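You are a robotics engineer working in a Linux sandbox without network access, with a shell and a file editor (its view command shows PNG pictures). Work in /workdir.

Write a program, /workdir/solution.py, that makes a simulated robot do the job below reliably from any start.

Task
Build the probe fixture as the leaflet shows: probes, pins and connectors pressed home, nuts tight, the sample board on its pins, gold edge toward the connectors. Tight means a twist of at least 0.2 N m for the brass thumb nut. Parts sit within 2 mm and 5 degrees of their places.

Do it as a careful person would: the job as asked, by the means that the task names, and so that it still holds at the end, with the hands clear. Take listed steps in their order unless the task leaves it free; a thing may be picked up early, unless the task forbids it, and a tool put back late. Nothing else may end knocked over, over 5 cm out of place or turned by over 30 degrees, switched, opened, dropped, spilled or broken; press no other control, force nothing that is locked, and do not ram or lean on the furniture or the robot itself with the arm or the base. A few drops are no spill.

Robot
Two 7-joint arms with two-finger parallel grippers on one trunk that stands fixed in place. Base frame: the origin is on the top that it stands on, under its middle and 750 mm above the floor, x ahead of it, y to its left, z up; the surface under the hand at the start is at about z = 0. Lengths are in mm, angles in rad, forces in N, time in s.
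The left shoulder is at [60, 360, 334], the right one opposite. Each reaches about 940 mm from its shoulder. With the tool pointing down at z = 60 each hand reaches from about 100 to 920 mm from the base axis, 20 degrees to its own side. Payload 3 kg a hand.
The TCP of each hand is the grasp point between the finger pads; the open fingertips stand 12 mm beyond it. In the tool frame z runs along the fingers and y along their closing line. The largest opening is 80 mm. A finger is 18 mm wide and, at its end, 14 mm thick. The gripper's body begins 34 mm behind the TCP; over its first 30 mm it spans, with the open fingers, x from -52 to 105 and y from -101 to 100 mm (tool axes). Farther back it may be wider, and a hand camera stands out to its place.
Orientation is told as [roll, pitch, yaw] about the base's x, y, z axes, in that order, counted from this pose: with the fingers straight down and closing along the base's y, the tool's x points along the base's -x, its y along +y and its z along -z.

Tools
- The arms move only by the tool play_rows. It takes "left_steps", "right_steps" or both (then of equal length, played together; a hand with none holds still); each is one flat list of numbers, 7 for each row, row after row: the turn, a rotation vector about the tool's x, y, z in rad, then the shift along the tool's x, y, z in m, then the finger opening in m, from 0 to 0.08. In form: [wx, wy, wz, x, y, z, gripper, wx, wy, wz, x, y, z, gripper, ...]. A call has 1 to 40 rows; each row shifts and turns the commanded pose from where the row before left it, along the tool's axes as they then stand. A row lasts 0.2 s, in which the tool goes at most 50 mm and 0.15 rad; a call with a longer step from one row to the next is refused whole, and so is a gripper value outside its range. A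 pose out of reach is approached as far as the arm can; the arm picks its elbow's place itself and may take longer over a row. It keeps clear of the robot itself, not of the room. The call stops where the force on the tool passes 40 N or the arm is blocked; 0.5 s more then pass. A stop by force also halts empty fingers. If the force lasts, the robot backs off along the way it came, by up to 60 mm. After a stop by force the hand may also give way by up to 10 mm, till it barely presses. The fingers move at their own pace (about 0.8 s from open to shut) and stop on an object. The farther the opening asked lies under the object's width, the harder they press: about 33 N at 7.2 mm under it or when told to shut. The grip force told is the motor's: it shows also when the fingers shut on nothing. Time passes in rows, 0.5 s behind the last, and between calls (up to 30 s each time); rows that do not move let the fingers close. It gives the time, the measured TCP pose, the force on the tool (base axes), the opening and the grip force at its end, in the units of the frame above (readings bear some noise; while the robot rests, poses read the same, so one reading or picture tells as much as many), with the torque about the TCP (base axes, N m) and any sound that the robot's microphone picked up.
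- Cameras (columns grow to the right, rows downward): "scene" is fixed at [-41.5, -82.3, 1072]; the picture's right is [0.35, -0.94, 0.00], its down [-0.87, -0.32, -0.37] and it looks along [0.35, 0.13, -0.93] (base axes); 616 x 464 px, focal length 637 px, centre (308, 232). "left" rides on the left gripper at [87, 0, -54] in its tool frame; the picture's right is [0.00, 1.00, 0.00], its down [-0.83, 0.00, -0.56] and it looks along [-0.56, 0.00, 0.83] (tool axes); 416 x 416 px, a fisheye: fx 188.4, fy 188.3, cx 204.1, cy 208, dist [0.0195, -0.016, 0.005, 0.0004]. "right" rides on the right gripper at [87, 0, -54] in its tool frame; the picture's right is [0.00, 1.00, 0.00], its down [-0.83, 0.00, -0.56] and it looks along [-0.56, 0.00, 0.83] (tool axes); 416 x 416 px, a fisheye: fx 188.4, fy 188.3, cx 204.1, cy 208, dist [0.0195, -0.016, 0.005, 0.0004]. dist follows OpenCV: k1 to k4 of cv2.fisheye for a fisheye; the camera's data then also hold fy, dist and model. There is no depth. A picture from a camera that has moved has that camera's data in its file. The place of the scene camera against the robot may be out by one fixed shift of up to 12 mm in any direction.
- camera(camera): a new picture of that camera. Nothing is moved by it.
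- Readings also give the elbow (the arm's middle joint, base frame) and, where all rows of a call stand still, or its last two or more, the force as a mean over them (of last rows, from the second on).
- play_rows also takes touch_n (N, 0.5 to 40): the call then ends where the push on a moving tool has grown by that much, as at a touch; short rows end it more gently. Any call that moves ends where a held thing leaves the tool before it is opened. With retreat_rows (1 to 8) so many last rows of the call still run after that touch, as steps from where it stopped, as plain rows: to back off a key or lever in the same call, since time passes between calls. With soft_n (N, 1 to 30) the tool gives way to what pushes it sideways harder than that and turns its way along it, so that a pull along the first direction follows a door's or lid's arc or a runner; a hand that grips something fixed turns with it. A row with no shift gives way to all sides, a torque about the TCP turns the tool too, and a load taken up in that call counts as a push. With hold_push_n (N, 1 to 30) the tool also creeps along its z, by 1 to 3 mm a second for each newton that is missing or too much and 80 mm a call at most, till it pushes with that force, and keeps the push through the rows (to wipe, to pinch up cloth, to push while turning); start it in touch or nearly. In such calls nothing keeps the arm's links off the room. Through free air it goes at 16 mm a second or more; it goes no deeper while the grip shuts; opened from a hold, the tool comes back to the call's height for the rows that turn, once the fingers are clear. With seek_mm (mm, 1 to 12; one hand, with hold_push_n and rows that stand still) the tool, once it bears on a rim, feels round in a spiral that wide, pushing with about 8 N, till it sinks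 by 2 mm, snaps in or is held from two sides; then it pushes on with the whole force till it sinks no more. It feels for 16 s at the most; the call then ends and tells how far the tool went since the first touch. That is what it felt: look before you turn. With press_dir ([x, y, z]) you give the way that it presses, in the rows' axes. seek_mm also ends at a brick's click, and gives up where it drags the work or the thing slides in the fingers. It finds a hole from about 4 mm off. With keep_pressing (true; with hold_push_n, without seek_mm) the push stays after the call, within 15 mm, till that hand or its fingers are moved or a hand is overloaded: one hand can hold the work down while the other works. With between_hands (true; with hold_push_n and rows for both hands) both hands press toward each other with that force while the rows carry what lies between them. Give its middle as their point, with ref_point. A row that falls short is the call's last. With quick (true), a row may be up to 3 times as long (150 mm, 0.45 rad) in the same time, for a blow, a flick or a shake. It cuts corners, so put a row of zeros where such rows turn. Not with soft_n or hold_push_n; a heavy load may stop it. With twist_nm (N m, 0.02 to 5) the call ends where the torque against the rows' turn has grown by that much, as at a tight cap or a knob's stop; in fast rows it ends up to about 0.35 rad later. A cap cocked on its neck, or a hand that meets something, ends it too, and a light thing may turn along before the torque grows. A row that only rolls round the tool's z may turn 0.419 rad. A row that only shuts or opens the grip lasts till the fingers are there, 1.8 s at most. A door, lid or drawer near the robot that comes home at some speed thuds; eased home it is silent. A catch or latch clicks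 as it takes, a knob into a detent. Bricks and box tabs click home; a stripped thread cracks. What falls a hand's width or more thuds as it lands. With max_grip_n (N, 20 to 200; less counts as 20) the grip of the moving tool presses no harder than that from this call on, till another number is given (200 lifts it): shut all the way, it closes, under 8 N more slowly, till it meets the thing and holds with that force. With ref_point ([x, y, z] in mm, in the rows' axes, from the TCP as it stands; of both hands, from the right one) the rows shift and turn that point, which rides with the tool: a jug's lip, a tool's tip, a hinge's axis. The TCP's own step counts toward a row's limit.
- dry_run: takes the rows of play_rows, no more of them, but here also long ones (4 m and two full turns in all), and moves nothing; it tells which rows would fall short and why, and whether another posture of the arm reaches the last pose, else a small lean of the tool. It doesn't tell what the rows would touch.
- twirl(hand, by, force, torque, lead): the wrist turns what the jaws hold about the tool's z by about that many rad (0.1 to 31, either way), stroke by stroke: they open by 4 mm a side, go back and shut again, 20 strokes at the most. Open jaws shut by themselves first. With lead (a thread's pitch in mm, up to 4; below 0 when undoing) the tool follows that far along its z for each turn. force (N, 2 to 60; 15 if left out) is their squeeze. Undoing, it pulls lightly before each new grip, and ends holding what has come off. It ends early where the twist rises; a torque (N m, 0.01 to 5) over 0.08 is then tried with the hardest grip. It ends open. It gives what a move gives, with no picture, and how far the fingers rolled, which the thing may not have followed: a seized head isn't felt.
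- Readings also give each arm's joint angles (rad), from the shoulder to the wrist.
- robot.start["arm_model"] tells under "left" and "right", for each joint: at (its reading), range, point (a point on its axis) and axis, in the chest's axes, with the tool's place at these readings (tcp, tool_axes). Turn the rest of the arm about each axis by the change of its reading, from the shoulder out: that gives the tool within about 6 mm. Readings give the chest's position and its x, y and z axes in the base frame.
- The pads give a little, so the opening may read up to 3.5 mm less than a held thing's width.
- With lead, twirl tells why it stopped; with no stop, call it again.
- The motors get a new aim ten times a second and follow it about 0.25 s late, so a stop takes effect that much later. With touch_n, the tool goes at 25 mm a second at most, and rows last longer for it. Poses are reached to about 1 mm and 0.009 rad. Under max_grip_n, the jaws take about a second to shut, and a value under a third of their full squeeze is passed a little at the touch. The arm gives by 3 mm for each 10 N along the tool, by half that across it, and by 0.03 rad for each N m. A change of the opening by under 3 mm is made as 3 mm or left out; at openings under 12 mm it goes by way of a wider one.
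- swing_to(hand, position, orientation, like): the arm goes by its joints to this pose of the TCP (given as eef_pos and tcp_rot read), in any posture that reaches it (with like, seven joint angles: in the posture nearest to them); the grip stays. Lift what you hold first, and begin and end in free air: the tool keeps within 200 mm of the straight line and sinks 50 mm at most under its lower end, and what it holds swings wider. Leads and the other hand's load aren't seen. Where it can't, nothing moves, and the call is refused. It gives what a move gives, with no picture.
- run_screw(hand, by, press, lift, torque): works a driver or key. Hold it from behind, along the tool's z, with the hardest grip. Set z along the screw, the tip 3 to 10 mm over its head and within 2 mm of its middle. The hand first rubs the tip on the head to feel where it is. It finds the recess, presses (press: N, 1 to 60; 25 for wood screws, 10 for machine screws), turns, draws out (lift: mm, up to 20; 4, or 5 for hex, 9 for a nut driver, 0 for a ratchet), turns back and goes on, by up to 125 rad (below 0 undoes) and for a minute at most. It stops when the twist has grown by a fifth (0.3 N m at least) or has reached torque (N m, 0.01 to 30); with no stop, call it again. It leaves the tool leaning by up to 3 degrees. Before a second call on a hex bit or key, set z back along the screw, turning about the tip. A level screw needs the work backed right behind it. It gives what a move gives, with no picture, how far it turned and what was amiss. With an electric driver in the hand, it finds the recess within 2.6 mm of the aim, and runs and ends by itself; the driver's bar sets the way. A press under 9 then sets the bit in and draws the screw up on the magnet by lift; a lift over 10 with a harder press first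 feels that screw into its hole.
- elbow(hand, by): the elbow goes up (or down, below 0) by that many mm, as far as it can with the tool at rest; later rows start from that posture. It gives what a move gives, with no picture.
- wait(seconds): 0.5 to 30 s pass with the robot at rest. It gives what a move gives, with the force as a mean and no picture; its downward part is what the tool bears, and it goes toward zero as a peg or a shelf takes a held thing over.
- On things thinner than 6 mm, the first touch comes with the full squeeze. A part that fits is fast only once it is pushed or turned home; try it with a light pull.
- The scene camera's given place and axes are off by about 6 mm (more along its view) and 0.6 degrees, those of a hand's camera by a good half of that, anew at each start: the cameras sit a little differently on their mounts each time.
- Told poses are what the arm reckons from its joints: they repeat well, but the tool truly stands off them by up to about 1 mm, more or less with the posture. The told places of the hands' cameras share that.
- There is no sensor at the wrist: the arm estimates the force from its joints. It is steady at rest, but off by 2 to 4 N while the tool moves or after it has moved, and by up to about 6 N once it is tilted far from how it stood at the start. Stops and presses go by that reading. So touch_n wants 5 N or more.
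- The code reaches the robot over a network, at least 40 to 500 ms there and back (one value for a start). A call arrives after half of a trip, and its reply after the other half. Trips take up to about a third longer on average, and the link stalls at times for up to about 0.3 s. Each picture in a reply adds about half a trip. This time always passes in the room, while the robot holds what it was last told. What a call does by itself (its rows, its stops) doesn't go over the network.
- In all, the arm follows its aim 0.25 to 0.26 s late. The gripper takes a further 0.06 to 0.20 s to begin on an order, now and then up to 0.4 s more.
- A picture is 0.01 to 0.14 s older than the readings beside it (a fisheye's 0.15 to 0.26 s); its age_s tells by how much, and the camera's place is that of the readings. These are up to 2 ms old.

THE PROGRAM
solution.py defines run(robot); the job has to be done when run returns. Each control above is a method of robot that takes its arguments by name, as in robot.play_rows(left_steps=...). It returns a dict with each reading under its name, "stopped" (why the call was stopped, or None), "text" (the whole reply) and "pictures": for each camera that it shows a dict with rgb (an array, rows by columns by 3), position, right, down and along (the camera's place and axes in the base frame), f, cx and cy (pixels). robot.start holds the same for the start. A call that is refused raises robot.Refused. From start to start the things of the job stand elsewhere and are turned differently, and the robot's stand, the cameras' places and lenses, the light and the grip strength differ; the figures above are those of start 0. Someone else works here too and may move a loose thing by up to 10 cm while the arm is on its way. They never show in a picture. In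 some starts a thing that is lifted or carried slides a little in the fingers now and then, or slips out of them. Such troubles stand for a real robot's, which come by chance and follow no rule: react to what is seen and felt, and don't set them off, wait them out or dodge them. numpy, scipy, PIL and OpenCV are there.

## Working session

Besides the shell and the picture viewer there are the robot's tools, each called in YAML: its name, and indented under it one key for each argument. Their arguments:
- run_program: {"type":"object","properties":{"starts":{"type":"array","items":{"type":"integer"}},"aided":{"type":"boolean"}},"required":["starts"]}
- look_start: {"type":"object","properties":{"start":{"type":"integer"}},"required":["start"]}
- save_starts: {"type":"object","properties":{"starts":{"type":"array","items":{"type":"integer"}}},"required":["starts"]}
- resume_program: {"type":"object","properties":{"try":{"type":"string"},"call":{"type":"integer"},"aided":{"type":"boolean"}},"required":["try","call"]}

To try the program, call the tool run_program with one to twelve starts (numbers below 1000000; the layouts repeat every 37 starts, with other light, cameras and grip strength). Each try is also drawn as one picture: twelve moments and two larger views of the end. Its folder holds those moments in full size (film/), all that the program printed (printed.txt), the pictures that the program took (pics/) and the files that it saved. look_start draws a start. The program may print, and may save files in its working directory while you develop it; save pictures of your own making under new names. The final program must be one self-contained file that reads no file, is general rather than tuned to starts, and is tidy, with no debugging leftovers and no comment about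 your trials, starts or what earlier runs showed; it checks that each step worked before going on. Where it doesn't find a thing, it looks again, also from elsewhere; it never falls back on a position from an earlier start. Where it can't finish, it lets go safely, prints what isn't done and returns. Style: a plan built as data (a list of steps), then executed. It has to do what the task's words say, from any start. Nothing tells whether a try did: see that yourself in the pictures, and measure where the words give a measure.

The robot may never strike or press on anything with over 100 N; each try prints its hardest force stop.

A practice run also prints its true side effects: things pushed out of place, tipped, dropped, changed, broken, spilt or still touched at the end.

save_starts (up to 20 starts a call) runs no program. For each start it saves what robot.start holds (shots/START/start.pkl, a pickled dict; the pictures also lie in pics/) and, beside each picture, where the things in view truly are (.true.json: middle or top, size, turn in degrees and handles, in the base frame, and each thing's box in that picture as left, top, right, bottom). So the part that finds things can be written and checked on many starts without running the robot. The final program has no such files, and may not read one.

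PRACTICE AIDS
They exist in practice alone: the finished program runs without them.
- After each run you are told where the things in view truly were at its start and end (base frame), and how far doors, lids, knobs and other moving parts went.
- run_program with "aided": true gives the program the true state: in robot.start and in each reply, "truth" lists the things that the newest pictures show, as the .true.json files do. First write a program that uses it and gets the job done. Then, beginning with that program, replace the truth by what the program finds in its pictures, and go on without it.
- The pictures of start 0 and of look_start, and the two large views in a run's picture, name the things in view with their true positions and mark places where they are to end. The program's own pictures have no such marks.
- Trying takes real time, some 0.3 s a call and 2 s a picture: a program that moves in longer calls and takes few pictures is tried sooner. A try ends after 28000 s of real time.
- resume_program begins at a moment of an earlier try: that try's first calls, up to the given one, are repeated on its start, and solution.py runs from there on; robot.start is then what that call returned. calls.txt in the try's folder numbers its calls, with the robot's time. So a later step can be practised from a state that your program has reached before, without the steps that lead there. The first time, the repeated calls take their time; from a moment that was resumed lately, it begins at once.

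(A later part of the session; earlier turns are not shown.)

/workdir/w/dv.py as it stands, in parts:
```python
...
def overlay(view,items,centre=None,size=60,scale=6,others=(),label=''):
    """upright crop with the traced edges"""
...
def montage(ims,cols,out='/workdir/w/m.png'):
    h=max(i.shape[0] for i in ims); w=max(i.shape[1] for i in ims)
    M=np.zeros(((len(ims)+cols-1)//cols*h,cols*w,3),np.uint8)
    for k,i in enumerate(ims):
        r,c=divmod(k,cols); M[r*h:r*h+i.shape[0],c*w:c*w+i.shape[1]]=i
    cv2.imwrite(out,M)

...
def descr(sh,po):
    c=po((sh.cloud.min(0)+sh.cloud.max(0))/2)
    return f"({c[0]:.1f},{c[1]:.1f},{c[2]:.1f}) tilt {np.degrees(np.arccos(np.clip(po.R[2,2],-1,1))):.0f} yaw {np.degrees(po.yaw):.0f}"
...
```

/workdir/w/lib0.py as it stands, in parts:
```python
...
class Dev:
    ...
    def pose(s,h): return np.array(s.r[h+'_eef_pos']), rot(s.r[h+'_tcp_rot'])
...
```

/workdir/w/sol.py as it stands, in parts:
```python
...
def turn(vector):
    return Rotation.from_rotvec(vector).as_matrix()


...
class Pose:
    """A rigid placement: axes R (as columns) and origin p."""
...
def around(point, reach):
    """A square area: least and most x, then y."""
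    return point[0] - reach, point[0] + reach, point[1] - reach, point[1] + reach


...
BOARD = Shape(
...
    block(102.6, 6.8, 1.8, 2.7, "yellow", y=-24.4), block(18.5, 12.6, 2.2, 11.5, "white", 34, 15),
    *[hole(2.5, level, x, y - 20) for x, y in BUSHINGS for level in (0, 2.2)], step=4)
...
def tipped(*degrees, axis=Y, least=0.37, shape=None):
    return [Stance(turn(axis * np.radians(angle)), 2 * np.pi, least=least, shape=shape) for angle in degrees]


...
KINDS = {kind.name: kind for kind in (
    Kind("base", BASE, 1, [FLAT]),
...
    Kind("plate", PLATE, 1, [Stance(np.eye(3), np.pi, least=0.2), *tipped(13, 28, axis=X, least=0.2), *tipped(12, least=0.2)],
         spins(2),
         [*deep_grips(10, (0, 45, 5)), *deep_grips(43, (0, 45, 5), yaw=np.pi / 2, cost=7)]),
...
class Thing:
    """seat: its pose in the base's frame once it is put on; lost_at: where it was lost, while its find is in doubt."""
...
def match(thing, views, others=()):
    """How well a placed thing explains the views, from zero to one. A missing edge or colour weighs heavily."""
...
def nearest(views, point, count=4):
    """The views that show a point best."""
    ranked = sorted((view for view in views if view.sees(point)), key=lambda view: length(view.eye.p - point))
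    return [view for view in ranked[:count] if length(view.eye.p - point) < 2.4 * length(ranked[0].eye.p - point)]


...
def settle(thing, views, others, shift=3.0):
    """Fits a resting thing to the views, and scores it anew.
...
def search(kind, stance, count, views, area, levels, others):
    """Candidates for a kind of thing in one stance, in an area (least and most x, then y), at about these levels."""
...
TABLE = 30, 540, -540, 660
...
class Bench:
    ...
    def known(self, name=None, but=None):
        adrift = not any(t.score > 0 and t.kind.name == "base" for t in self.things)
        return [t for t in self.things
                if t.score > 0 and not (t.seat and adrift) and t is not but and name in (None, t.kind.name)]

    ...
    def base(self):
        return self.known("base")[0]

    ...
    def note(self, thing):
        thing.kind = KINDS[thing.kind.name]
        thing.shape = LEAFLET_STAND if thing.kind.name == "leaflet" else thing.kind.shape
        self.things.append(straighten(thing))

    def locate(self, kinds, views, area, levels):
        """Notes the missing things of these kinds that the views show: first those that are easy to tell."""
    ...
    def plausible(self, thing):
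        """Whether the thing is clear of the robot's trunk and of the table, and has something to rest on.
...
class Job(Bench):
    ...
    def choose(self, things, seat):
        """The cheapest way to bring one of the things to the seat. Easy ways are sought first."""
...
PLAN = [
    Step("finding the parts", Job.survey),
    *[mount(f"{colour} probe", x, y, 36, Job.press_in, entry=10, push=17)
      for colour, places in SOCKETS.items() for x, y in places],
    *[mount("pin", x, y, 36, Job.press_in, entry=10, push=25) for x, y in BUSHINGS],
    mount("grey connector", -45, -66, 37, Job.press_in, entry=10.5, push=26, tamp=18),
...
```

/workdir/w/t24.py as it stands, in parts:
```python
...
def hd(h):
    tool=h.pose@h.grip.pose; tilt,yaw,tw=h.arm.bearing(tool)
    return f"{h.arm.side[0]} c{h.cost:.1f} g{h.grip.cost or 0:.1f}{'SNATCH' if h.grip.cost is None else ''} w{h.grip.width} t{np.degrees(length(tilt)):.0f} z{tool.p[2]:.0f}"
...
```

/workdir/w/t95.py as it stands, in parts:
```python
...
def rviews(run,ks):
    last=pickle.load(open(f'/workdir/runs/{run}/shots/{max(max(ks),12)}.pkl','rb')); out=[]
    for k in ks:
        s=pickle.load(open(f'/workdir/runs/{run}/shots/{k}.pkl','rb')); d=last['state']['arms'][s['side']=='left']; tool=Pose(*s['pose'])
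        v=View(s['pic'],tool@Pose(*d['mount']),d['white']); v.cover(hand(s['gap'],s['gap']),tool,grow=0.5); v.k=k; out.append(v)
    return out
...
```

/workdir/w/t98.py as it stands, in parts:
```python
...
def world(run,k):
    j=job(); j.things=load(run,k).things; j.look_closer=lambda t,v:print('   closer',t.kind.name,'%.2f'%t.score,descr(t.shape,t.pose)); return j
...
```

```bash
cd /workdir/w; cat src/30_models.py; cat src/50_match.py
```

```text
# ---------------------------------------------------------------- the things

# Colours against the gripper's white: log(R/G), log(B/G), leeway in both, least and most brightness.
COLOURS = {
    "red": (0.88, -0.07, 0.5, 0.3, 0.2, 2), "blue": (-0.37, 0.48, 0.3, 0.22, 0.2, 2),
    "green": (-0.65, -0.42, 0.45, 0.27, 0.2, 2), "brass": (0.2, -0.68, 0.19, 0.39, 0.2, 2),
    "yellow": (0.12, -0.42, 0.14, 0.2, 0.4, 2), "cyan": (-0.19, 0.03, 0.1, 0.06, 0.55, 2),
    "white": (0.03, -0.06, 0.09, 0.08, 0.65, 2), "grey": (-0.02, 0.0, 0.11, 0.12, 0.3, 0.95),
    "steel": (-0.1, 0.02, 0.24, 0.15, 0.12, 2), "gleam": (-0.05, 0, 0.24, 0.15, 0.25, 3),
    "black": (0, 0, 0.4, 0.4, 0.01, 0.47), "paper": (0.03, -0.04, 0.11, 0.09, 0.4, 2),
    "slate": (-0.02, 0.0, 0.12, 0.13, 0.17, 0.95), "cloth": (0.15, -0.85, 0.15, 0.25, 0.3, 2),
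    "gold": (0.25, -0.92, 0.22, 0.38, 0.2, 2), "dull": (0, 0, 0.3, 0.3, 0.01, 0.95),
}
FAINT_EDGE, GLARE = 0.025, 235

BASE_TOP, SOCKET_TOP, STUD_TOP = 35, 46, 79
SOCKETS = {"red": [(-28, 3), (28, 3), (28, 37)], "blue": [(0, 3), (-28, 37), (0, 37)]}
BUSHINGS = [(-56, 20), (56, 20)]
STUDS = [(-86, -18), (86, 58), (86, -18), (-86, 58)]

BASE = Shape(
    block(227, 168, 0, BASE_TOP, "cyan"),
    *[solid for colour, places in SOCKETS.items() for x, y in places
      for solid in (rod(5, BASE_TOP, SOCKET_TOP, colour, x, y), hole(2, SOCKET_TOP, x, y))],
    *[solid for x, y in BUSHINGS for solid in (rod(7, BASE_TOP, SOCKET_TOP, None, x, y), hole(3.7, SOCKET_TOP, x, y))],
    *[rod(3.9, BASE_TOP, STUD_TOP, None, x, y) for x, y in STUDS],
    block(40, 10, BASE_TOP, SOCKET_TOP, "black", -45, -66), block(30, 10, BASE_TOP, SOCKET_TOP, "black", 45, -66), step=4)

PROBE_RACKS = list(product((-75, -25, 25), (-92, -46), [9]))
PIN_RACKS = [(75, -92, 9), (75, -46, 9)]
CONNECTOR_RACKS = {44: (-45, 92, 11), 34: (47, 92, 11)}
TRAY = Shape(
    block(200, 230, 0, 7, "grey"), *[rod(5.8, 7, 19, "black", x, y) for x, y, _ in PROBE_RACKS],
    *[rod(8, 7, 19, "black", x, y) for x, y, _ in PIN_RACKS], *[rod(3, 7, 19, None, x, 46) for x in (-75, -25, 25, 75)],
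    *[block(long + 1.4, 14.3, 7, 21, "black", x, y) for long, (x, y, _) in CONNECTOR_RACKS.items()], step=4)

PLATE = Shape(
    block(204, 104, 0, 5, "yellow"), *[block(42.6, 9, 5, 18, "dull", y=side * 45) for side in (-1, 1)],
    *[hole(4.1, 5, x, y - 20) for x, y in STUDS], *[hole(6.3, 5, x, y - 20) for x, y in BUSHINGS],
    *[hole(2.3, 5, x, y - 20) for places in SOCKETS.values() for x, y in places], step=4)
BOARD = Shape(
    block(136, 55.6, 0, 2.2, "green"), block(26.4, 27.8, 2.2, 18.3, "dull", y=4),
    block(102.6, 6.8, 1.8, 2.7, "yellow", y=-24.4), block(18.5, 12.6, 2.2, 11.5, "white", 34, 15),
    *[hole(2.5, level, x, y - 20) for x, y in BUSHINGS for level in (0, 2.2)], step=4)
LEAFLET = Shape(block(420, 305, -2, 0, "paper", y=152.5), step=3, middle=(0, 30, -1))
LEAFLET_STAND = Shape(block(450, 320, -140, 0, "paper", y=155), step=50)
SPACER = Shape(rod(8.8, 0, 29, "white"), hole(4.1, 29), hole(4.1, 0))
NUT, NUT_ON_PLATE = (Shape(rod(12.4, 4, 15.4, colour), rod(7.5, 0, 4, colour), hole(4.2, 15.4), hole(4.2, 0))
                     for colour in ("brass", "gold"))


def probe(colour):
    return Shape(rod(5, 10.3, 24.6, colour), rod(1.5, 1.2, 10.3), rod(1.55, 24.6, 44))


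def pin(colour):
    return Shape(rod(5.8, 10, 47, colour), rod(3.1, 0.5, 10, rims=[-1]), rod(1.8, 47, 57, rims=[]))


def connector(long, colour):
    return Shape(block(long - 0.4, 12.7, 8.5, 28, colour), block(long - 7.5, 6, 0, 8.5, "black"))


@lru_cache(None)
def hand(narrow, wide):
    """The gripper in its tool frame. Each finger fills its way between the two openings."""
    fingers = [block(20, thick + (wide - narrow) / 2, low, high, y=side * (thick + (wide + narrow) / 2) / 2)
               for thick, low, high in ((14, -8, 12), (21, -18, -8), (29, -34, -18)) for side in (-1, 1)]
    return Shape(*fingers, block(44, 204, -110, -34), block(27, 34, -80, -45, x=-38.5),
                 block(38, 34, -85, -49, x=91), rod(48, -260, -110), step=20)


MOUNT = Pose(Rotation.from_euler("zy", [np.pi / 2, -0.5968]).as_matrix(), (86.55, 0, -53.35))
PADS = Shape(*[block(17.8, 9, -6.3, 8.6, "black", y=side * 44.5) for side in (-1, 1)], step=2)

# A way to rest: its axes, the turn about the vertical after which it looks the same (0: any),
# how far it may lean, the level of its foot where that is certain, the least score to be believed,
# and its shape where it then looks different.
Stance = namedtuple("Stance", "axes period lean level least shape", defaults=(1.0, None, 0.28, None))

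# A way to be held: the tool's pose in the part's frame, the width between the pads (0: too thin to be read),
# and how poor a hold it is (None: a makeshift, in which the part shifts as the fingers shut).
Grip = namedtuple("Grip", "pose width cost")


def tipped(*degrees, axis=Y, least=0.37, shape=None):
    return [Stance(turn(axis * np.radians(angle)), 2 * np.pi, least=least, shape=shape) for angle in degrees]


def upright(lean, least=0.28):
    return Stance(np.eye(3), 0, lean, least=least)


def grips(width, points, yaw=0.0, pitch=0.0, roll=0.0, backs=(0, 3.5), cost=0.0):
    """Grips at each of the points, best first: leaning or not, drawn back or not, the camera on either side."""
    leans = np.radians([0, 15, -15, 30, -30, 45, -45])
    for (rank, point), lean, back, way in product(enumerate(points), leans, backs, (0, np.pi)):
        R = tool_axes(yaw, pitch, roll) @ turn(lean * Y) @ turn(way * Z)
        yield Grip(Pose(R, point - back * R[:, 2]), width, cost + 0.7 * rank + 3 * abs(lean) + 0.25 * back)


def side_grips(width, *levels, yaw=0.0, cost=0.5):
    return grips(width, [level * Z for level in levels], yaw, np.pi / 2, backs=(0, 4, 7), cost=cost)


def deep_grips(width, point, **how):
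    """Grips in which the fingertips all but reach the level of the point."""
    return [grip._replace(pose=grip.pose + abs(grip.pose.R[2]) @ (10, 0, 12.6) * Z)
            for grip in grips(width, [point], backs=[0], **how)]


def spins(count):
    return [Pose(turn(2 * np.pi * i / count * Z)) for i in range(count)]


@dataclass(eq=False)
class Kind:
    """twins: the turns that leave it as it was; racks: its places on the tray; shown: the share of it that shows;
    lean: how far the tool may lean against it while it is put on."""
    name: str
    shape: Shape
    count: int
    stances: list
    twins: list = ()
    grips: list = ()
    racks: list = ()
    shown: float = 1.0
    lean: float = 1.0

    def __post_init__(self):
        def fits(grip):
            fingers = hand(grip.width + 5, grip.width + 12)
            return (fingers.gap(grip.pose.inverse()(self.shape.cloud)).min() > 0.5
                    and self.shape.gap(grip.pose(fingers.cloud)).min() > 0.3)

        self.round = self.shape.solids[0].round
        self.grips = sorted(filter(fits, self.grips), key=lambda grip: grip.cost)

    def goes_on_in(self, grip):
        return abs(grip.pose.R[2, 2]) > np.cos(self.lean)


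def probe_kind(colour):
    return Kind(f"{colour} probe", probe(colour), 3, [*tipped(90), upright(0.2), *tipped(45, 135)], spins(24),
                [*grips(11, [24.5 * Z], backs=(0, 2.5, 5)), *side_grips(11, 17, 6)], PROBE_RACKS)


def connector_kind(colour, long, in_shade):
    along, shaded = [x * X for x in (0, long / 2 - 9, 9 - long / 2)], connector(long, in_shade)
    return Kind(f"{colour} connector", connector(long, colour), 1,
                [Stance(np.eye(3), np.pi, 0.2), *tipped(90, 45, axis=X, shape=shaded), *tipped(90, 180, 45, shape=shaded),
                 *tipped(135, axis=X, shape=shaded)], spins(2),
                [*grips(13, [25 * Z + x for x in along], backs=(0, 3, 6)), *grips(long, [25 * Z], np.pi / 2, cost=1),
                 *side_grips(long, 16, 11, yaw=np.pi / 2), *grips(13, [12 * Z + along[2]], pitch=np.pi / 2, cost=1),
                 *grips(13, [12 * Z], pitch=np.pi, cost=1), *grips(long, [12 * Z], np.pi / 2, np.pi, cost=1),
                 *grips(28, [14 * Z + x for x in along], roll=np.pi / 2, backs=(4, 7), cost=1)],
                [CONNECTOR_RACKS[long]])


FLAT = Stance(np.eye(3), 2 * np.pi, 0, 0)
KINDS = {kind.name: kind for kind in (
    Kind("base", BASE, 1, [FLAT]),
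    Kind("leaflet", LEAFLET, 1, [Stance(turn(-Z * np.pi / 2) @ turn(X * np.pi / 3), 1.2, 0, 4, 0.18)], shown=0.8),
    Kind("plate", PLATE, 1, [Stance(np.eye(3), np.pi, least=0.2), *tipped(13, 28, axis=X, least=0.2), *tipped(12, least=0.2)],
         spins(2),
         [*deep_grips(10, (0, 45, 5)), *deep_grips(43, (0, 45, 5), yaw=np.pi / 2, cost=7)]),
    Kind("board", BOARD, 1,
         [Stance(np.eye(3), 2 * np.pi), *tipped(180, -122, 140, 30, -30, 70, -70, axis=X), *tipped(20, -20, 163, -163)], spins(1),
         [*grips(28, [(0, 4, 15.5)], backs=(0, 3, 6)), *grips(27, [(0, -4, 15.5)], np.pi / 2, backs=(0, 3, 6), cost=1.5),
          *grips(56, [(x, 0, 4) for x in (-42, 42)], backs=[0], cost=18),
          *grips(56, [(x, 0, -2) for x in (-42, 42, 0)], pitch=np.pi, backs=[0], cost=2),
          *grips(0, [(x, -24, 1.1) for x in (-50, 50, -30)], roll=np.pi / 2, backs=[0], cost=4),
          *grips(0, [(-50, 24, 1.1)], roll=-np.pi / 2, backs=[0], cost=4)]),
    Kind("tray", TRAY, 1, [FLAT], shown=0.45),
    probe_kind("red"), probe_kind("blue"),
    Kind("pin", pin("steel"), 2,
         [*tipped(90, least=0.25, shape=pin("gleam")), upright(0.2, 0.36), *tipped(50, 130, least=0.28, shape=pin("gleam")),
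          *tipped(27, 153)],
         spins(24), [*grips(12, [36 * Z, 42 * Z]), *side_grips(12, 28, 16)], PIN_RACKS),
    Kind("nut", NUT, 4, [upright(0.3), *tipped(90, 40, 135, 180), *tipped(0, 90, 30, 150, least=0.33, shape=NUT_ON_PLATE)],
         spins(24), [*grips(25, [15.5 * Z]), *side_grips(25, 10), *grips(25, [2.5 * Z], pitch=np.pi, cost=1)], lean=0.3),
    Kind("spacer", SPACER, 4, [upright(0.1), Stance(turn(Y * np.pi / 2), np.pi, least=0.33), *tipped(35)],
         spins(24) + [Pose(turn(np.pi * Y), 29 * Z) @ spin for spin in spins(24)],
         [*grips(17, [27 * Z, 30 * Z]), *side_grips(17, 14.5, 6),
          *grips(29, [(x, 0, 14.5) for x in (0, 5, -5)], roll=np.pi / 2, backs=(4,), cost=1)], shown=0.7),
    connector_kind("green", 34, "green"), connector_kind("grey", 44, "slate"),
)}
LARGE = "base", "leaflet", "plate", "board", "tray"


def weighted(views, middles):
    """Each view with the numbers of the places that it is among the nearest to, and its weight for them."""
    ranges = np.zeros((len(views), len(middles)), np.float32)
    for view, row in zip(views, ranges):
        row += length(middles - view.eye.p)
        near = np.flatnonzero(row < 400)
        row[near] *= np.where(view.sees(middles[near]), 1, 3)
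    least = ranges.min(0)
    for view, row in zip(views, ranges):
        weight = (least / row) ** 2
        near = np.flatnonzero(weight > 0.4)
        for start in range(0, len(near), 2000):
            yield view, near[start:start + 2000], weight[near[start:start + 2000]]


def colour_share(shape, R, middles, views, width, count=20):
    """For many poses at once: how much of the shape's colours the views show there."""
    shares = 1.0
    for name in dict.fromkeys(shape.tints):
        spots = shape.spots[shape.tints == name] - np.float32(shape.middle)
        spots = spots[np.linspace(0, len(spots) - 1, min(len(spots), count)).astype(int)]
        sums = np.zeros((2, len(R)))
        for view, at, weight in weighted(views, middles):
            pixels = view.project(spots @ np.float32(R[at]).transpose(0, 2, 1) + middles[at, None])
            seen = pick_up(view.clear, pixels)
            sums[:, at] += weight * np.array([pick_up(view.colour(name, width), pixels) * seen, 0.8 * seen + 0.2]).sum(2)
        shares = shares * (sums[0] / sums[1] + (0 if name == shape.solids[0].colour else 0.7))
    return shares


def edge_share(shape, R, middles, views, width, count):
    """For many poses at once: how well about so many points of the shape's edges match the views."""
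    sums = np.zeros((2, len(R)))
    for view, at, weight in weighted(views, middles):
        axes = np.float32(R[at]).transpose(0, 2, 1)
        origin = np.float32(middles[at] - R[at] @ shape.middle)[:, None]
        eyes = ((np.float32(view.eye.p) - origin) @ np.float32(R[at]))[:, 0]
        points, directions, facing = shape.outline(eyes, 1 + len(shape.edges) // count)
        pixels = view.project(points @ axes + origin)
        along = unit(view.project((points + directions) @ axes + origin) - pixels)
        seen = facing * pick_up(view.clear, pixels)
        agreed = -agreement(pick_up(view.lines(width), pixels), along)
        sums[:, at] += weight * np.array([agreed * seen, 0.8 * seen + 0.2 * facing]).sum(2)
    return sums[0] / (sums[1] + 1e-6) + 0.1


def match(thing, views, others=()):
    """How well a placed thing explains the views, from zero to one. A missing edge or colour weighs heavily."""
    shape, pose = thing.shape, thing.pose
    edges, colours, most = np.zeros((2, shape.groups[-1] + 1)), {}, 0
    for view in views:
        weight = (100 / length(view.eye.p - thing.middle)) ** 2
        _, pixels, normals, groups = trace(view, shape, pose, others)
        offsets, clearness = edge_offsets(view, pixels, normals, 1.0)
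        np.add.at(edges[0], groups, weight * clearness * np.exp(-0.7 * offsets ** 2))
        np.add.at(edges[1], groups, weight)
        most = max(most, len(groups) / len(shape.edges))
        tints, fronts = shape.tints_seen(pose.inverse()(view.eye.p))
        spots, seen = pose(shape.spots), unhidden(view, pose(fronts), others)
        for name in set(tints[seen]) - {""}:
            pixels = view.project(spots[seen & (tints == name)])
            telling = np.where(pick_up(view.rgb, pixels).max(1) > GLARE, 0.1, 1)
            shown = pick_up(view.colour(name, 0), pixels)
            colours[name] = colours.get(name, 0) + weight * np.array([shown @ telling, telling.sum()])
    if not colours or not edges.any():
        return 0.0
    shares = [(np.sqrt(got * total).sum() / total.sum()) ** 2 for got, total in (edges, np.transpose(list(colours.values())))]
    return np.prod(shares) * min(1, most / 0.15) / thing.kind.shown


def calibrate(pictures):
    """From pictures of an open hand: its camera's place in the tool frame, and the gripper's colour."""
    view = View({**pictures[0], "rgb": np.median([picture["rgb"] for picture in pictures], 0)}, MOUNT)
    shifts = np.array(list(product(np.arange(-10, 10.1, 1.0), repeat=3)))
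    tried = PADS, np.tile(np.eye(3), (len(shifts), 1, 1)), PADS.middle + shifts, [view], 1.0
    rough = Pose(p=shifts[np.argmax(edge_share(*tried, 100) * colour_share(*tried))])
    pads = fit(PADS, rough, [view], [0.004] * 3 + [3] * 3, pivot=MOUNT.p)
    return pads.inverse() @ MOUNT, pick_up(blur(view.rgb, 5), view.project(np.array([22, 0, -52])))


# ---------------------------------------------------------------- finding things

SURE = 0.41


def nearest(views, point, count=4):
    """The views that show a point best."""
    ranked = sorted((view for view in views if view.sees(point)), key=lambda view: length(view.eye.p - point))
    return [view for view in ranked[:count] if length(view.eye.p - point) < 2.4 * length(ranked[0].eye.p - point)]


def best_apart(scores, points, apart, count):
    """The numbers of the best scores whose points lie apart."""
    chosen, scores = [], scores.copy()
    while len(chosen) < count and len(scores) and scores.max() > 0:
        chosen.append(scores.argmax())
        scores[length(points - points[chosen[-1]]) < apart] = 0
    return chosen


def seen_from_all(views, points, image_of):
    """The mean, over the nearest views, of what a map made from each view shows at the points."""
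    sums = np.zeros((2, len(points)))
    for view, at, weight in weighted(views, points):
        pixels = view.project(points[at])
        sums[:, at] += weight * pick_up(view.clear, pixels) * np.array([pick_up(image_of(view), pixels), 1 + 0 * at])
    return sums[0] / (sums[1] + 0.05)


def promising(shape, middles, views, others):
    """The free places where the views show the shape's main colour and some edges; lone patches first."""
    reach, tint = min(12, round(np.sort(shape.halves[0])[1] / 3, 1)), shape.solids[0].colour
    merit = seen_from_all(views, middles, lambda view: view.colour(tint, reach))
    merit *= np.tanh(8 * seen_from_all(views, middles, lambda view: view.busy(2.5 * reach)))
    middles, merit = middles[merit > 0.12], merit[merit > 0.12]
    if shape.radius < 50 and len(middles):
        merit *= 1.1 - seen_from_all(views, middles, lambda view: view.colour(tint, 12))
    middles = middles[np.argsort(-merit)]
    for other in others:
        near = np.flatnonzero(length(middles - other.middle) < other.shape.radius + 4)
        middles = np.delete(middles, near[other.gap(middles[near]) < 2], 0)
    return middles[:8000 if tint in ("grey", "slate", "steel") else 1200]


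def polish(shape, stance, R, middles, views, step):
    """Improves rough poses by trying many around each of them, in ever smaller steps."""
    free = np.array([stance.lean, stance.lean, stance.period > 0, 1, 1, 1.5 * (stance.level is None)])
    trials = np.random.default_rng(0).normal(size=(int(20 * free.sum()), 6)) * free
    trials[0] = 0
    for size in step * np.array([0.8, 0.55, 0.35, 0.2]):
        tried_R = turn(trials[:, :3] * size / shape.radius) @ R[:, None]
        tried_middles = middles[:, None] + trials[:, 3:] * size
        tried = shape, tried_R.reshape(-1, 3, 3), tried_middles.reshape(-1, 3), views, round(1 + size) / 2
        best = np.arange(len(R)), (edge_share(*tried, 130) * colour_share(*tried)).reshape(len(R), -1).argmax(1)
        R, middles = tried_R[best], tried_middles[best]
    return [Pose(axes, middle - axes @ shape.middle) for axes, middle in zip(R, middles)]


def settle(thing, views, others, shift=3.0):
    """Fits a resting thing to the views, and scores it anew.

    A tipped thing loses by reaching into others, and any thing by standing before a known one of its kind in every view.
    """
    lean, rise = 0.1 * thing.stance.lean, shift if thing.stance.level is None else 0.7
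    thing.pose = fit(thing.shape, thing.pose, views, [lean, lean, 0.2, shift, shift, rise], others)
    thing.score = match(thing, views, others)
    for other in others:
        if thing.pose.R[2, 2] < 0.9 and length(other.middle - thing.middle) < other.shape.radius + thing.shape.radius:
            thing.score *= np.exp(-6 * (other.gap(thing.pose(thing.shape.cloud)) < -1.5).mean())
    alike = [other for other in others if other.kind.name == thing.kind.name]
    if alike and not any(unhidden(view, 2 * thing.middle[None] - view.eye.p, alike)[0] for view in views):
        thing.score *= 0.5
    return thing


def straighten(thing):
    """Lays a thing that is nearly level quite level. A round one is turned so that its y axis is level."""
    pose, axis = thing.pose, thing.pose.R[:, 2]
    if thing.kind.round and abs(axis[2]) < 0.999:
        level = unit(np.cross(Z, axis))
        pose = Pose(np.array([np.cross(level, axis), level, axis]).T, pose.p)
    tilt = min((tilt_of(way) for way in (*pose.R.T, *-pose.R.T) if way[2] > 0.5), key=length)
    thing.pose = pose.turned(-tilt, thing.middle) if length(tilt) * thing.shape.radius < 1.6 else pose
    return thing


def search(kind, stance, count, views, area, levels, others):
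    """Candidates for a kind of thing in one stance, in an area (least and most x, then y), at about these levels."""
    whole = stance.shape or kind.shape
    shape = whole.from_above(stance.axes)
    step = float(np.clip(shape.radius / 9, 2.5, 7))
    lift = -((whole.cloud - shape.middle) @ stance.axes.T)[:, 2].min()
    heights = lift + np.array(levels if stance.level is None else [stance.level])
    middles = np.array(list(product(spread(*area[:2], step), spread(*area[2:], step), heights)))
    yaws = spread(-stance.period / 2, stance.period / 2, 1.8 * step / shape.radius)
    middles = promising(shape, middles, views, others)
    if not len(middles):
        return []
    R, middles = np.tile(turn(yaws[:, None] * Z) @ stance.axes, (len(middles), 1, 1)), np.repeat(middles, len(yaws), 0)
    width = round(step) / 2
    if len(R) > 5000:
        rough = (colour_share(shape, R, middles, views, width, 8) if shape.radius > 50
                 else edge_share(shape, R, middles, views, width, 24))
        kept = np.argsort(-rough)[:5000]
        R, middles = R[kept], middles[kept]
    scores = colour_share(shape, R, middles, views, width) * edge_share(shape, R, middles, views, width, 100)
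    keys = np.hstack([middles * [1, 1, 0.3], R[:, :, 0] * shape.radius / 2, R[:, :, 2] * shape.radius / 2])
    best = best_apart(scores, keys, 3.5 * step, 2 * count + (2 if shape.radius > 50 else 12))
    poses = polish(shape, stance, R[best], middles[best], views, step) if best else []
    if abs(stance.axes[2, 2]) < 0.1:
        poses += [pose.turned(np.pi * Z, pose(shape.middle)) for pose in poses[:2 * count]]
    things = [Thing(whole, pose, kind, stance) for pose in poses]
    return [settle(thing, nearest(views, thing.middle), others) for thing in things]


def overlap(one, other):
    """Whether two things claim the same space."""
    if length(one.middle - other.middle) > one.shape.radius + other.shape.radius:
        return False
    return any((b.gap(a.pose(a.shape.core)) < 0).mean() > 0.2 for a, b in ((one, other), (other, one)))


def certain(thing, views):
    """Whether a thing matches well, and was seen twice from near enough for its size."""
    ranges = np.array([length(view.eye.p - thing.middle) for view in views if view.sees(thing.middle)]) - 1.5 * thing.shape.radius
    return thing.score >= SURE and (ranges < 170).any() and (ranges < 235).sum() >= 2


def either_way_up(thing, views, others):
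    """A nut on its head has the outline of an upright one: it is taken as such if that matches nearly as well."""
    if thing.kind.name != "nut" or thing.pose.R[2, 2] < 0.9:
        return thing
    over = settle(replace(thing, pose=thing.pose.turned(np.pi * Y, thing.middle)), nearest(views, thing.middle), others)
    return replace(over, score=thing.score) if over.score > 0.7 * thing.score else thing


def find(kind, count, views, area, levels, others, stances, plausible):
    """Plausible things of a kind, best first. Later stances are tried only while fewer than count are certain."""
    candidates, best = [], []
    for stance in stances:
        sure = [thing for thing in best if certain(thing, views)]
        if len(sure) >= count:
            break
        candidates += filter(plausible, search(kind, stance, count - len(sure), views, area, levels, [*others, *sure]))
        best = []
        for thing in sorted(candidates, key=lambda thing: -thing.score):
            believable = thing.score >= thing.stance.least
            if believable and len(best) < count + 2 and not any(overlap(thing, other) for other in [*best, *others]):
                best.append(thing)
    return sorted((either_way_up(thing, views, others) for thing in best), key=lambda thing: not certain(thing, views))


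def find_bulky(views, area):
    """Points on what else stands on the table: dark bins, which are tall, and cloth."""
    xs, ys = spread(*area[:2], 8), spread(*area[2:], 8)
    grid = np.array(list(product(xs, ys, [40.0])))
    dark, cloth = (seen_from_all(views, grid, lambda view: view.colour(name, 0)) for name in ("black", "cloth"))
    taken = cv2.morphologyEx(np.uint8(dark + cloth > 0.55).reshape(len(xs), -1), cv2.MORPH_OPEN, np.ones((6, 6)))
    count, labels = cv2.connectedComponents(taken)
    patches = [labels.ravel() == label for label in range(1, count)]
    return np.vstack([np.zeros((0, 3))] + [grid[patch] + rise * Z for patch in patches
                                           for rise in ((5, 40, 75) if dark[patch].mean() > 0.2 else (5,))])
```

View /workdir/w/m.png

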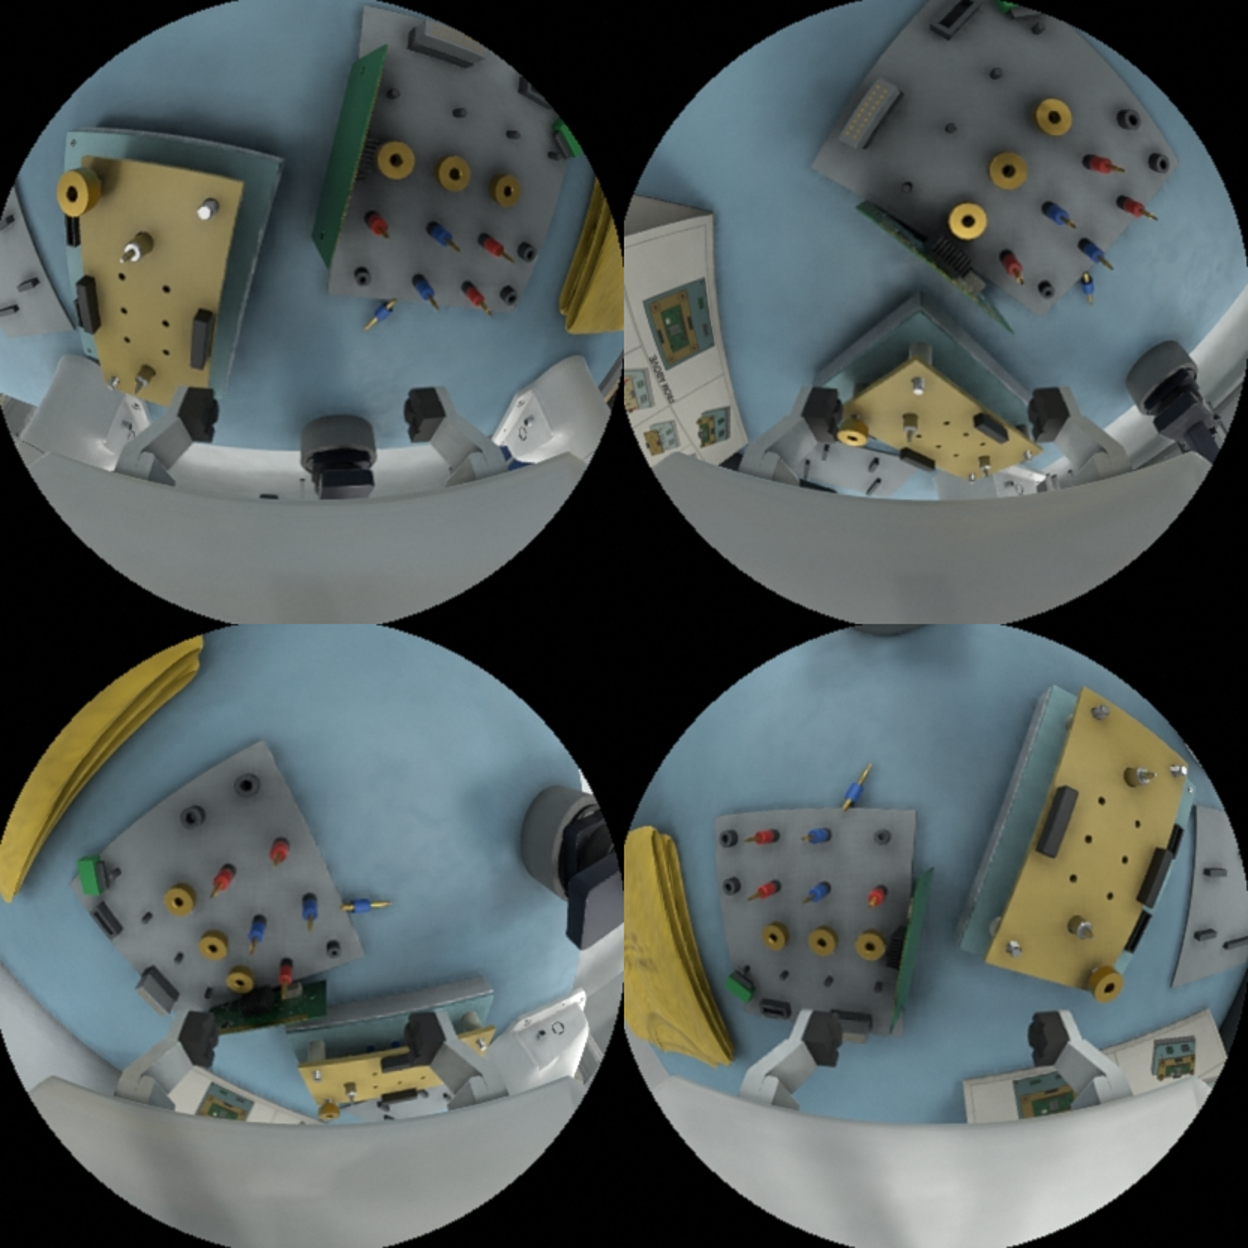

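```bash
cd /workdir/w; cat /tmp/reg.txt; cat t95.py t99.py
```

```text
from dv import *
import types,time
run='037_start52'
def rviews(run,ks):
    last=pickle.load(open(f'/workdir/runs/{run}/shots/{max(max(ks),12)}.pkl','rb')); out=[]
    for k in ks:
        s=pickle.load(open(f'/workdir/runs/{run}/shots/{k}.pkl','rb')); d=last['state']['arms'][s['side']=='left']; tool=Pose(*s['pose'])
        v=View(s['pic'],tool@Pose(*d['mount']),d['white']); v.cover(hand(s['gap'],s['gap']),tool,grow=0.5); v.k=k; out.append(v)
    return out
def job(): return Job(types.SimpleNamespace(Refused=KeyError,start=pickle.load(open('/workdir/shots/0/start.pkl','rb'))))
if __name__=='__main__':
    V=rviews(run,range(11)); S=load(run,14); k=KINDS['plate']
    t=Thing(k.shape,Pose(turn(np.radians(-178)*Z),(235,476,15)),k,k.stances[0]); near=nearest(V,t.middle)
    for i in range(3): settle(t,near,S.things); print('%.2f'%t.score,descr(t.shape,t.pose),[v.k for v in near],near[0].white)
    for v in near:
        px=v.project(t.pose(k.shape.spots[k.shape.tints=='yellow'])); c=pick_up(v.rgb,px); r,g,b=np.log((np.median(c,0)+10)/(v.white+10)); print(np.median(c,0),'%.2f %.2f %.2f'%(r-g,b-g,np.exp(max(r,g,b))),pick_up(v.colour('yellow',0),px).mean(),'%.2f'%match(t,[v],S.things))
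    montage([overlay(v,[(t.shape,t.pose)],None,60,1.5,S.things) for v in near],2)
from t98 import *
from t24 import hd
cases={'nut':('037_start42','DROP nut',(173,215)),'pin':('037_start47','DROP pin',(240,136)),'b1':('037_start39','DROP board',(424,216)),'b2':('037_start45','DROP board',(351,289))}
for key in sys.argv[1:]:
    run,word,place=cases[key]; ks=after(run,word)[:12]; V=rviews(run,ks); j=world(run,ks[0]); k=KINDS[word[5:]]; keep=list(j.things)
    j.look_closer=lambda t,v:(print('   closer',t.kind.name,'%.2f'%t.score,descr(t.shape,t.pose)),t.score>.3 and j.note(t))
    levels = (12, 45, 80) if k.name in LARGE else (4, 37, 70)[:2 + any(t.seat for t in j.known("plate"))]
    for n,reach in ((2,50),(6,170),(12,330)):
        t0=time.process_time(); j.things=list(keep)
        j.locate([k],V[:n],np.clip(around(place, reach), np.repeat(TABLE[::2], 2), np.repeat(TABLE[1::2], 2)),levels)
        new=j.things[len(keep):]; print(key,n,[(round(t.score,2),descr(t.shape,t.pose)) for t in new],'%.0fs'%(time.process_time()-t0),flush=True)
        if new:
            t0=time.process_time(); seat=j.base.pose@[s for s in PLAN if s.part==k.name][-2 if k.name=='nut' else -1].seat
            try: way=j.choose(new,seat); print(f'{way.cost:.1f} {time.process_time()-t0:.1f}s','|',hd(way.pick),'|',hd(way.place) if way.place else 'RELAY','H' if way.tool else '')
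            except Mishap: print('NONE',time.process_time()-t0)
            break
```

```bash
cd /workdir/w; cat t98.py; cat > t102.py <<'E'
from t98 import *
from t24 import hd
run='038_start42'; ks=list(range(69,81)); V=rviews(run,ks); j=world(run,ks[0]); k=KINDS['board']; keep=list(j.things); place=(241,35)
k.stances=tipped(100,-100,axis=X)
j.look_closer=lambda t,v:(print('   closer',t.kind.name,'%.2f'%t.score,descr(t.shape,t.pose)),t.score>.3 and j.note(t))
for n,reach in ((6,170),(12,330)):
    t0=time.process_time(); j.things=list(keep)
    j.locate([k],V[:n],np.clip(around(place, reach), np.repeat(TABLE[::2], 2), np.repeat(TABLE[1::2], 2)),(12,45,80))
    new=j.things[len(keep):]; print(n,[(round(t.score,2),descr(t.shape,t.pose)) for t in new],'%.0fs'%(time.process_time()-t0),flush=True)
    if new:
        t0=time.process_time(); seat=j.base.pose@PLAN[-1].seat
        try: way=j.choose(new,seat); print(f'{way.cost:.1f} {time.process_time()-t0:.1f}s','|',hd(way.pick),'|',hd(way.place) if way.place else 'RELAY','H' if way.tool else '')
        except Mishap: print('NONE',time.process_time()-t0)
        break
E
OMP_NUM_THREADS=1 timeout 200 python3 t102.py; cat /tmp/reg.txt
```

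```text
from t95 import *
import re
def after(run,word):
    log=open(f'/workdir/runs/{run}/log.txt').read(); return [int(k) for k in re.findall(r'shot (\d+)',log[log.rindex(word):])]
def world(run,k):
    j=job(); j.things=load(run,k).things; j.look_closer=lambda t,v:print('   closer',t.kind.name,'%.2f'%t.score,descr(t.shape,t.pose)); return j
if __name__=='__main__':
  run='037_start42'; ks=after(run,'DROP nut')[:6]; V=rviews(run,ks); j=world(run,ks[0]); k=KINDS['nut']; c=np.array([236,176,82.]); near=nearest(V,c); out=[]
  for yaw in range(0,360,20):
    R=turn(np.radians(yaw)*Z)@turn(np.pi/2*Y); t=Thing(NUT,Pose(R,c-R@(0,0,7.7)),k,k.stances[1]); settle(t,near,j.known()); settle(t,near,j.known()); out.append(t)
  t=max(out,key=lambda t:t.score); print('%.2f'%t.score,descr(NUT,t.pose),j.plausible(t),['%.2f'%match(t,[v],j.known()) for v in near])
  for reach in (25,58,170):
    t0=time.process_time(); r=search(k,k.stances[1],1,V,around((215,190) if reach>25 else c,reach),(4,37,70),j.known()); print(reach,[('%.2f'%t.score,descr(t.shape,t.pose)) for t in sorted(r,key=lambda t:-t.score)[:2]],time.process_time()-t0)
  v=near[0]; 
  for nm,p in (('nut',c),('plate',c+(25,-10,-13))):
    for v in near:
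      r,g,b=np.log((pick_up(blur(v.rgb,2),v.project(p))+10)/(v.white+10)); print(nm,'%.2f %.2f %.2f'%(r-g,b-g,np.exp(max(r,g,b))),end=' | ')
  print()
  run='037_start47'; ks=after(run,'DROP pin')[:6]; V=rviews(run,ks); j=world(run,ks[0]); k=KINDS['pin']; c=np.array([246,103,27.]); near=nearest(V,c); out=[]
  for sh in (k.shape,k.stances[0].shape):
    out=[]
    for yaw in range(0,360,20):
      R=turn(np.radians(yaw)*Z)@turn(.5*Y); t=Thing(sh,Pose(R,c-R@(0,0,29)),k,k.stances[0]); settle(t,near,j.known()); settle(t,near,j.known()); out.append(t)
    t=max(out,key=lambda t:t.score); print('%.2f'%t.score,descr(sh,t.pose),j.plausible(t),['%.2f'%match(t,[v],j.known()) for v in near])
    for a in (25,50):
      t0=time.process_time(); r=search(k,tipped(a,shape=sh)[0],1,V,around((240,136),58),(4,37),j.known()); print(a,[('%.2f'%t.score,descr(t.shape,t.pose)) for t in sorted(r,key=lambda t:-t.score)[:2]],time.process_time()-t0)
6 [] 4s
12 [] 7s
   CLOSER spacer 0.41 (403.6,-174.1,23.0) tilt 0 yaw -14 off 2 (0, 26.0)
   CLOSER spacer 0.34 (370.9,-26.6,22.7) tilt 0 yaw -2 off 1 (0, -5.0)
   MISSED white spacer [372.0, -26.0, 22.0] 0 -5.0
   MISSED white spacer [381.0, 7.0, 22.0] 0 108.0
   MISSED white spacer [405.0, -174.0, 22.0] 0 26.0
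038_start39 16 views cpu 32 mem 324 missing {'spacer': 3}
```

```bash
cd /workdir/w; cat > t103.py <<'E'
from t98 import *
run='038_start42'; ks=list(range(69,81)); V=rviews(run,ks); j=world(run,ks[0]); k=KINDS['board']; c=np.array([337,13,26.]); near=nearest(V,c); out=[]
print([v.k for v in near])
for a in (100,-100):
  for yaw in (169,-11):
    R=turn(np.radians(yaw)*Z)@turn(np.radians(a)*X); t=Thing(BOARD,Pose(R,c-R@(0,0,9)),k,tipped(a,axis=X)[0])
    for i in range(3): settle(t,near,j.known())
    print(a,yaw,'%.2f'%t.score,descr(BOARD,t.pose),j.plausible(t),['%.2f'%match(t,[v],j.known()) for v in near]); out.append(t)
t=max(out,key=lambda t:t.score)
for a in (100,-100):
  for n in (6,12):
    t0=time.process_time(); r=search(k,tipped(a,axis=X)[0],1,V[:n],around((241,35),170),(12,45,80),j.known()); print(a,[('%.2f'%t.score,descr(t.shape,t.pose)) for t in sorted(r,key=lambda t:-t.score)[:2]],time.process_time()-t0)
montage([overlay(v,[(t.shape,t.pose)],None,60,1.5,j.known()) for v in near],2)
E
OMP_NUM_THREADS=1 timeout 200 python3 t103.py; cat /tmp/reg.txt; cat src/20_shape.py | sed -n 1,200p
```

```text
[69, 71, 70, 75]
100 169 0.03 (336.3,16.9,18.0) tilt 100 yaw 168 False ['0.05', '0.01', '0.01', '0.01']
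100 -11 0.21 (337.1,12.5,27.3) tilt 100 yaw -11 True ['0.31', '0.14', '0.16', '0.12']
-100 169 0.26 (337.1,12.6,27.8) tilt 100 yaw 169 True ['0.35', '0.16', '0.21', '0.26']
-100 -11 0.01 (336.4,11.0,22.7) tilt 112 yaw -12 True ['0.02', '0.01', '0.01', '0.00']
100 [('0.12', '(335.5,9.5,27.9) tilt 94 yaw -11'), ('0.10', '(359.6,8.2,30.0) tilt 100 yaw -12')] 1.1196213649999995
100 [('0.20', '(337.2,12.5,27.9) tilt 100 yaw -11'), ('0.04', '(392.6,105.1,110.7) tilt 107 yaw 72')] 2.009579101
-100 [('0.18', '(336.5,11.1,27.6) tilt 96 yaw 169'), ('0.03', '(336.8,18.5,24.7) tilt 99 yaw -12')] 1.493755204000001
-100 [('0.26', '(337.1,12.5,27.7) tilt 100 yaw 169'), ('0.03', '(381.1,108.9,109.4) tilt 99 yaw 92')] 2.835917728
   CLOSER spacer 0.41 (403.6,-174.1,23.0) tilt 0 yaw -14 off 2 (0, 26.0)
   CLOSER spacer 0.34 (370.9,-26.6,22.7) tilt 0 yaw -2 off 1 (0, -5.0)
   MISSED white spacer [372.0, -26.0, 22.0] 0 -5.0
   MISSED white spacer [381.0, 7.0, 22.0] 0 108.0
   MISSED white spacer [405.0, -174.0, 22.0] 0 26.0
038_start39 16 views cpu 32 mem 324 missing {'spacer': 3}
   CLOSER spacer 0.41 (380.8,-9.5,22.0) tilt 1 yaw -8 off 1 (0, -90.0)
   CLOSER spacer 0.35 (397.7,29.6,22.0) tilt 1 yaw -4 off 1 (0, 103.0)
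   MISSED white spacer [398.0, 29.0, 22.0] 0 103.0
   MISSED white spacer [381.0, -10.0, 22.0] 0 -90.0
038_start43 16 views cpu 17 mem 301 missing {'spacer': 2}
038_start45 16 views cpu 7 mem 299 missing {}
# ---------------------------------------------------------------- shapes

# rims: the ends of a rod, lower and upper, that show an edge.
Solid = namedtuple("Solid", "middle half round colour rims", defaults=[()])


def rod(radius, low, high, colour=None, x=0, y=0, rims=(-1, 1)):
    return Solid((x, y, (low + high) / 2), (radius, radius, (high - low) / 2), True, colour, rims)


def block(long, wide, low, high, colour=None, x=0, y=0):
    return Solid((x, y, (low + high) / 2), (long / 2, wide / 2, (high - low) / 2), False, colour)


def hole(radius, level, x=0, y=0):
    return rod(radius, level, level, None, x, y, rims=[1 if level else -1])


def edges_of(solid, step):
    """Rows of: place (3), direction (3), the two faces' normals (3, 3), radius, angle from the eye."""
    middle, half, none = np.array(solid.middle, float), np.array(solid.half, float), np.zeros(3)
    if solid.round:
        for side, angle in product(solid.rims, spread(0, 2 * np.pi, min(1.0, step / half[0]))):
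            yield [*(middle + side * half[2] * Z), *none, *(side * Z), *none, half[0], angle]
        for side, level in product((-1, 1) if half[2] else (), spread(-half[2], half[2], step)):
            yield [*(middle + level * Z), *Z, *Z, *-Z, half[0], side * np.pi / 2]
        return
    for (i, j, k), a, b in product(((0, 1, 2), (1, 2, 0), (2, 0, 1)), (-1, 1), (-1, 1)):
        along, first, second = np.eye(3)[i], a * np.eye(3)[j], b * np.eye(3)[k]
        for t in spread(-half[i], half[i], step * max(1, half[i] / 30)) if half[i] > 2 else ():
            yield [*(middle + t * along + (first + second) * half), *along, *first, *second, 0, 0]


def points_in(solid, step, reach=1.0):
    """A grid of points through the solid, out to the given share of its size."""
    lines = [np.linspace(-h, h, int(np.ceil(2 * h / step)) + 1) for h in np.array(solid.half) * reach]
    grid = np.array(list(product(*lines)))
    if solid.round:
        grid[:, :2] *= np.minimum(1, solid.half[0] * reach / (length(grid[:, :2]) + 1e-9))[:, None]
    return grid + solid.middle


class Shape:
    """Rods along z and blocks, in a thing's own frame. The first solid is its main body."""

    def __init__(self, *solids, step=3.0, middle=None):
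        self.solids = solids
        self.bulk = [s for s in solids if s.half[2] > 0]
        self.middles = np.array([s.middle for s in self.bulk], float)
        self.halves = np.array([s.half for s in self.bulk], float)
        self.round = np.array([s.round for s in self.bulk])
        self.middle = np.array(middle or solids[0].middle, float)
        self.radius = (length(self.middles - self.middle) + length(self.halves)).max()
        self.edges = np.array([row for s in solids for row in edges_of(s, step)], np.float32)
        alike = np.hstack([self.edges[:, 3:13], (self.edges[:, 13] * self.edges[:, 5])[:, None]])
        self.groups = np.concatenate([[0], np.cumsum(np.diff(alike, axis=0).any(1))])
        cloud = np.vstack([points_in(s, max(5, step / 3)) for s in self.bulk])
        self.cloud = cloud[self.gap(cloud) > -0.5]
        self.core = points_in(solids[0], max(4, max(solids[0].half) / 3), 0.6)
        spots = [(p, s.colour) for s in self.bulk if s.colour
                 for p in points_in(s, max(6, max(s.half) / 3), 0.7 if max(s.half) > 10 else 0.55)]
        self.spots = np.array([p for p, _ in spots], np.float32).reshape(-1, 3)
        self.tints = np.array([colour for _, colour in spots])

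    def outline(self, eye, stride=1):
        """Edge points, their directions and which face the eye, for eyes (n, 3) in the own frame."""
        place, direction, first, second = (self.edges[::stride, i:i + 3] for i in (0, 3, 6, 9))
        radius, angle = self.edges[::stride, 12:13], self.edges[::stride, 13]
        sight = eye[:, None] - place
        bearing = np.arctan2(sight[..., 1], sight[..., 0]) + angle
        cos, sin = np.cos(bearing), np.sin(bearing)
        outward, onward = np.stack([cos, sin, 0 * cos], -1), np.stack([-sin, cos, 0 * cos], -1)
        rim = ~direction.any(1)
        facing = ((sight * first).sum(-1) > 0) | ((sight * second).sum(-1) > 0) | (rim & (np.cos(angle) > 0))
        return place + radius * outward, direction + rim[:, None] * onward, facing

    def entries(self, eye, points, grow=0.0):
        """For each point and solid: at what share of the way from the eye the solid is entered."""
        start, way = eye - self.middles, (points - eye)[:, None] + 1e-7
        half = self.halves + grow
        ends = np.stack([(-half - start) / way, (half - start) / way])
        enter, leave = ends.min(0).max(-1), ends.max(0).min(-1)
        a, b = (way[..., :2] ** 2).sum(-1), (way * start)[..., :2].sum(-1)
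        square = b * b - a * ((start[:, :2] ** 2).sum(-1) - half[:, 0] ** 2)
        root = np.sqrt(np.abs(square)) * np.sign(square)
        enter = np.where(self.round, np.maximum(enter, (-b - root) / a), enter)
        leave = np.where(self.round, np.minimum(leave, (-b + root) / a), leave)
        return np.where((enter < leave) & (enter > 0), enter, np.inf)

    def tints_seen(self, eye):
        """For each coloured spot: the colour that the eye meets on the way to it, and where."""
        entries = self.entries(eye, self.spots)
        fronts = eye + np.minimum(entries.min(1), 1)[:, None] * (self.spots - eye)
        return np.array([solid.colour or "" for solid in self.bulk])[entries.argmin(1)], fronts

    def from_above(self, axes):
        """A copy without the edges and spots that mostly lie hidden when it rests with these axes."""
        eyes = self.middle + np.array([[110 * np.cos(a), 110 * np.sin(a), 200] for a in np.arange(12) * np.pi / 6]) @ axes
        points, _, facing = self.outline(eyes)
        shown = np.array([(self.entries(eye, row, -0.4) >= 1).all(1) for eye, row in zip(eyes, points)])
        spots = np.mean([self.tints_seen(eye)[0] == self.tints for eye in eyes], 0) > 0.45
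        seen = copy(self)
        seen.edges = self.edges[(shown & facing).sum(0) > 0.6 * facing.sum(0)]
        seen.spots, seen.tints = self.spots[spots], self.tints[spots]
        return seen

    def lowest(self, pose):
        return (self.middles @ pose.R[2] - self.halves @ np.abs(pose.R[2])).min() + pose.p[2]

    def gap(self, points):
        """The distance of each point from the shape; below zero inside it."""
        offset = np.abs(np.asarray(points)[:, None] - self.middles)
        over = offset - self.halves
        over[:, self.round, 0] = length(offset[:, self.round, :2]) - self.halves[self.round, 0]
        over[:, self.round, 1] = -np.inf
        return (length(np.maximum(over, 0)) + np.minimum(over.max(-1), 0)).min(1)
```

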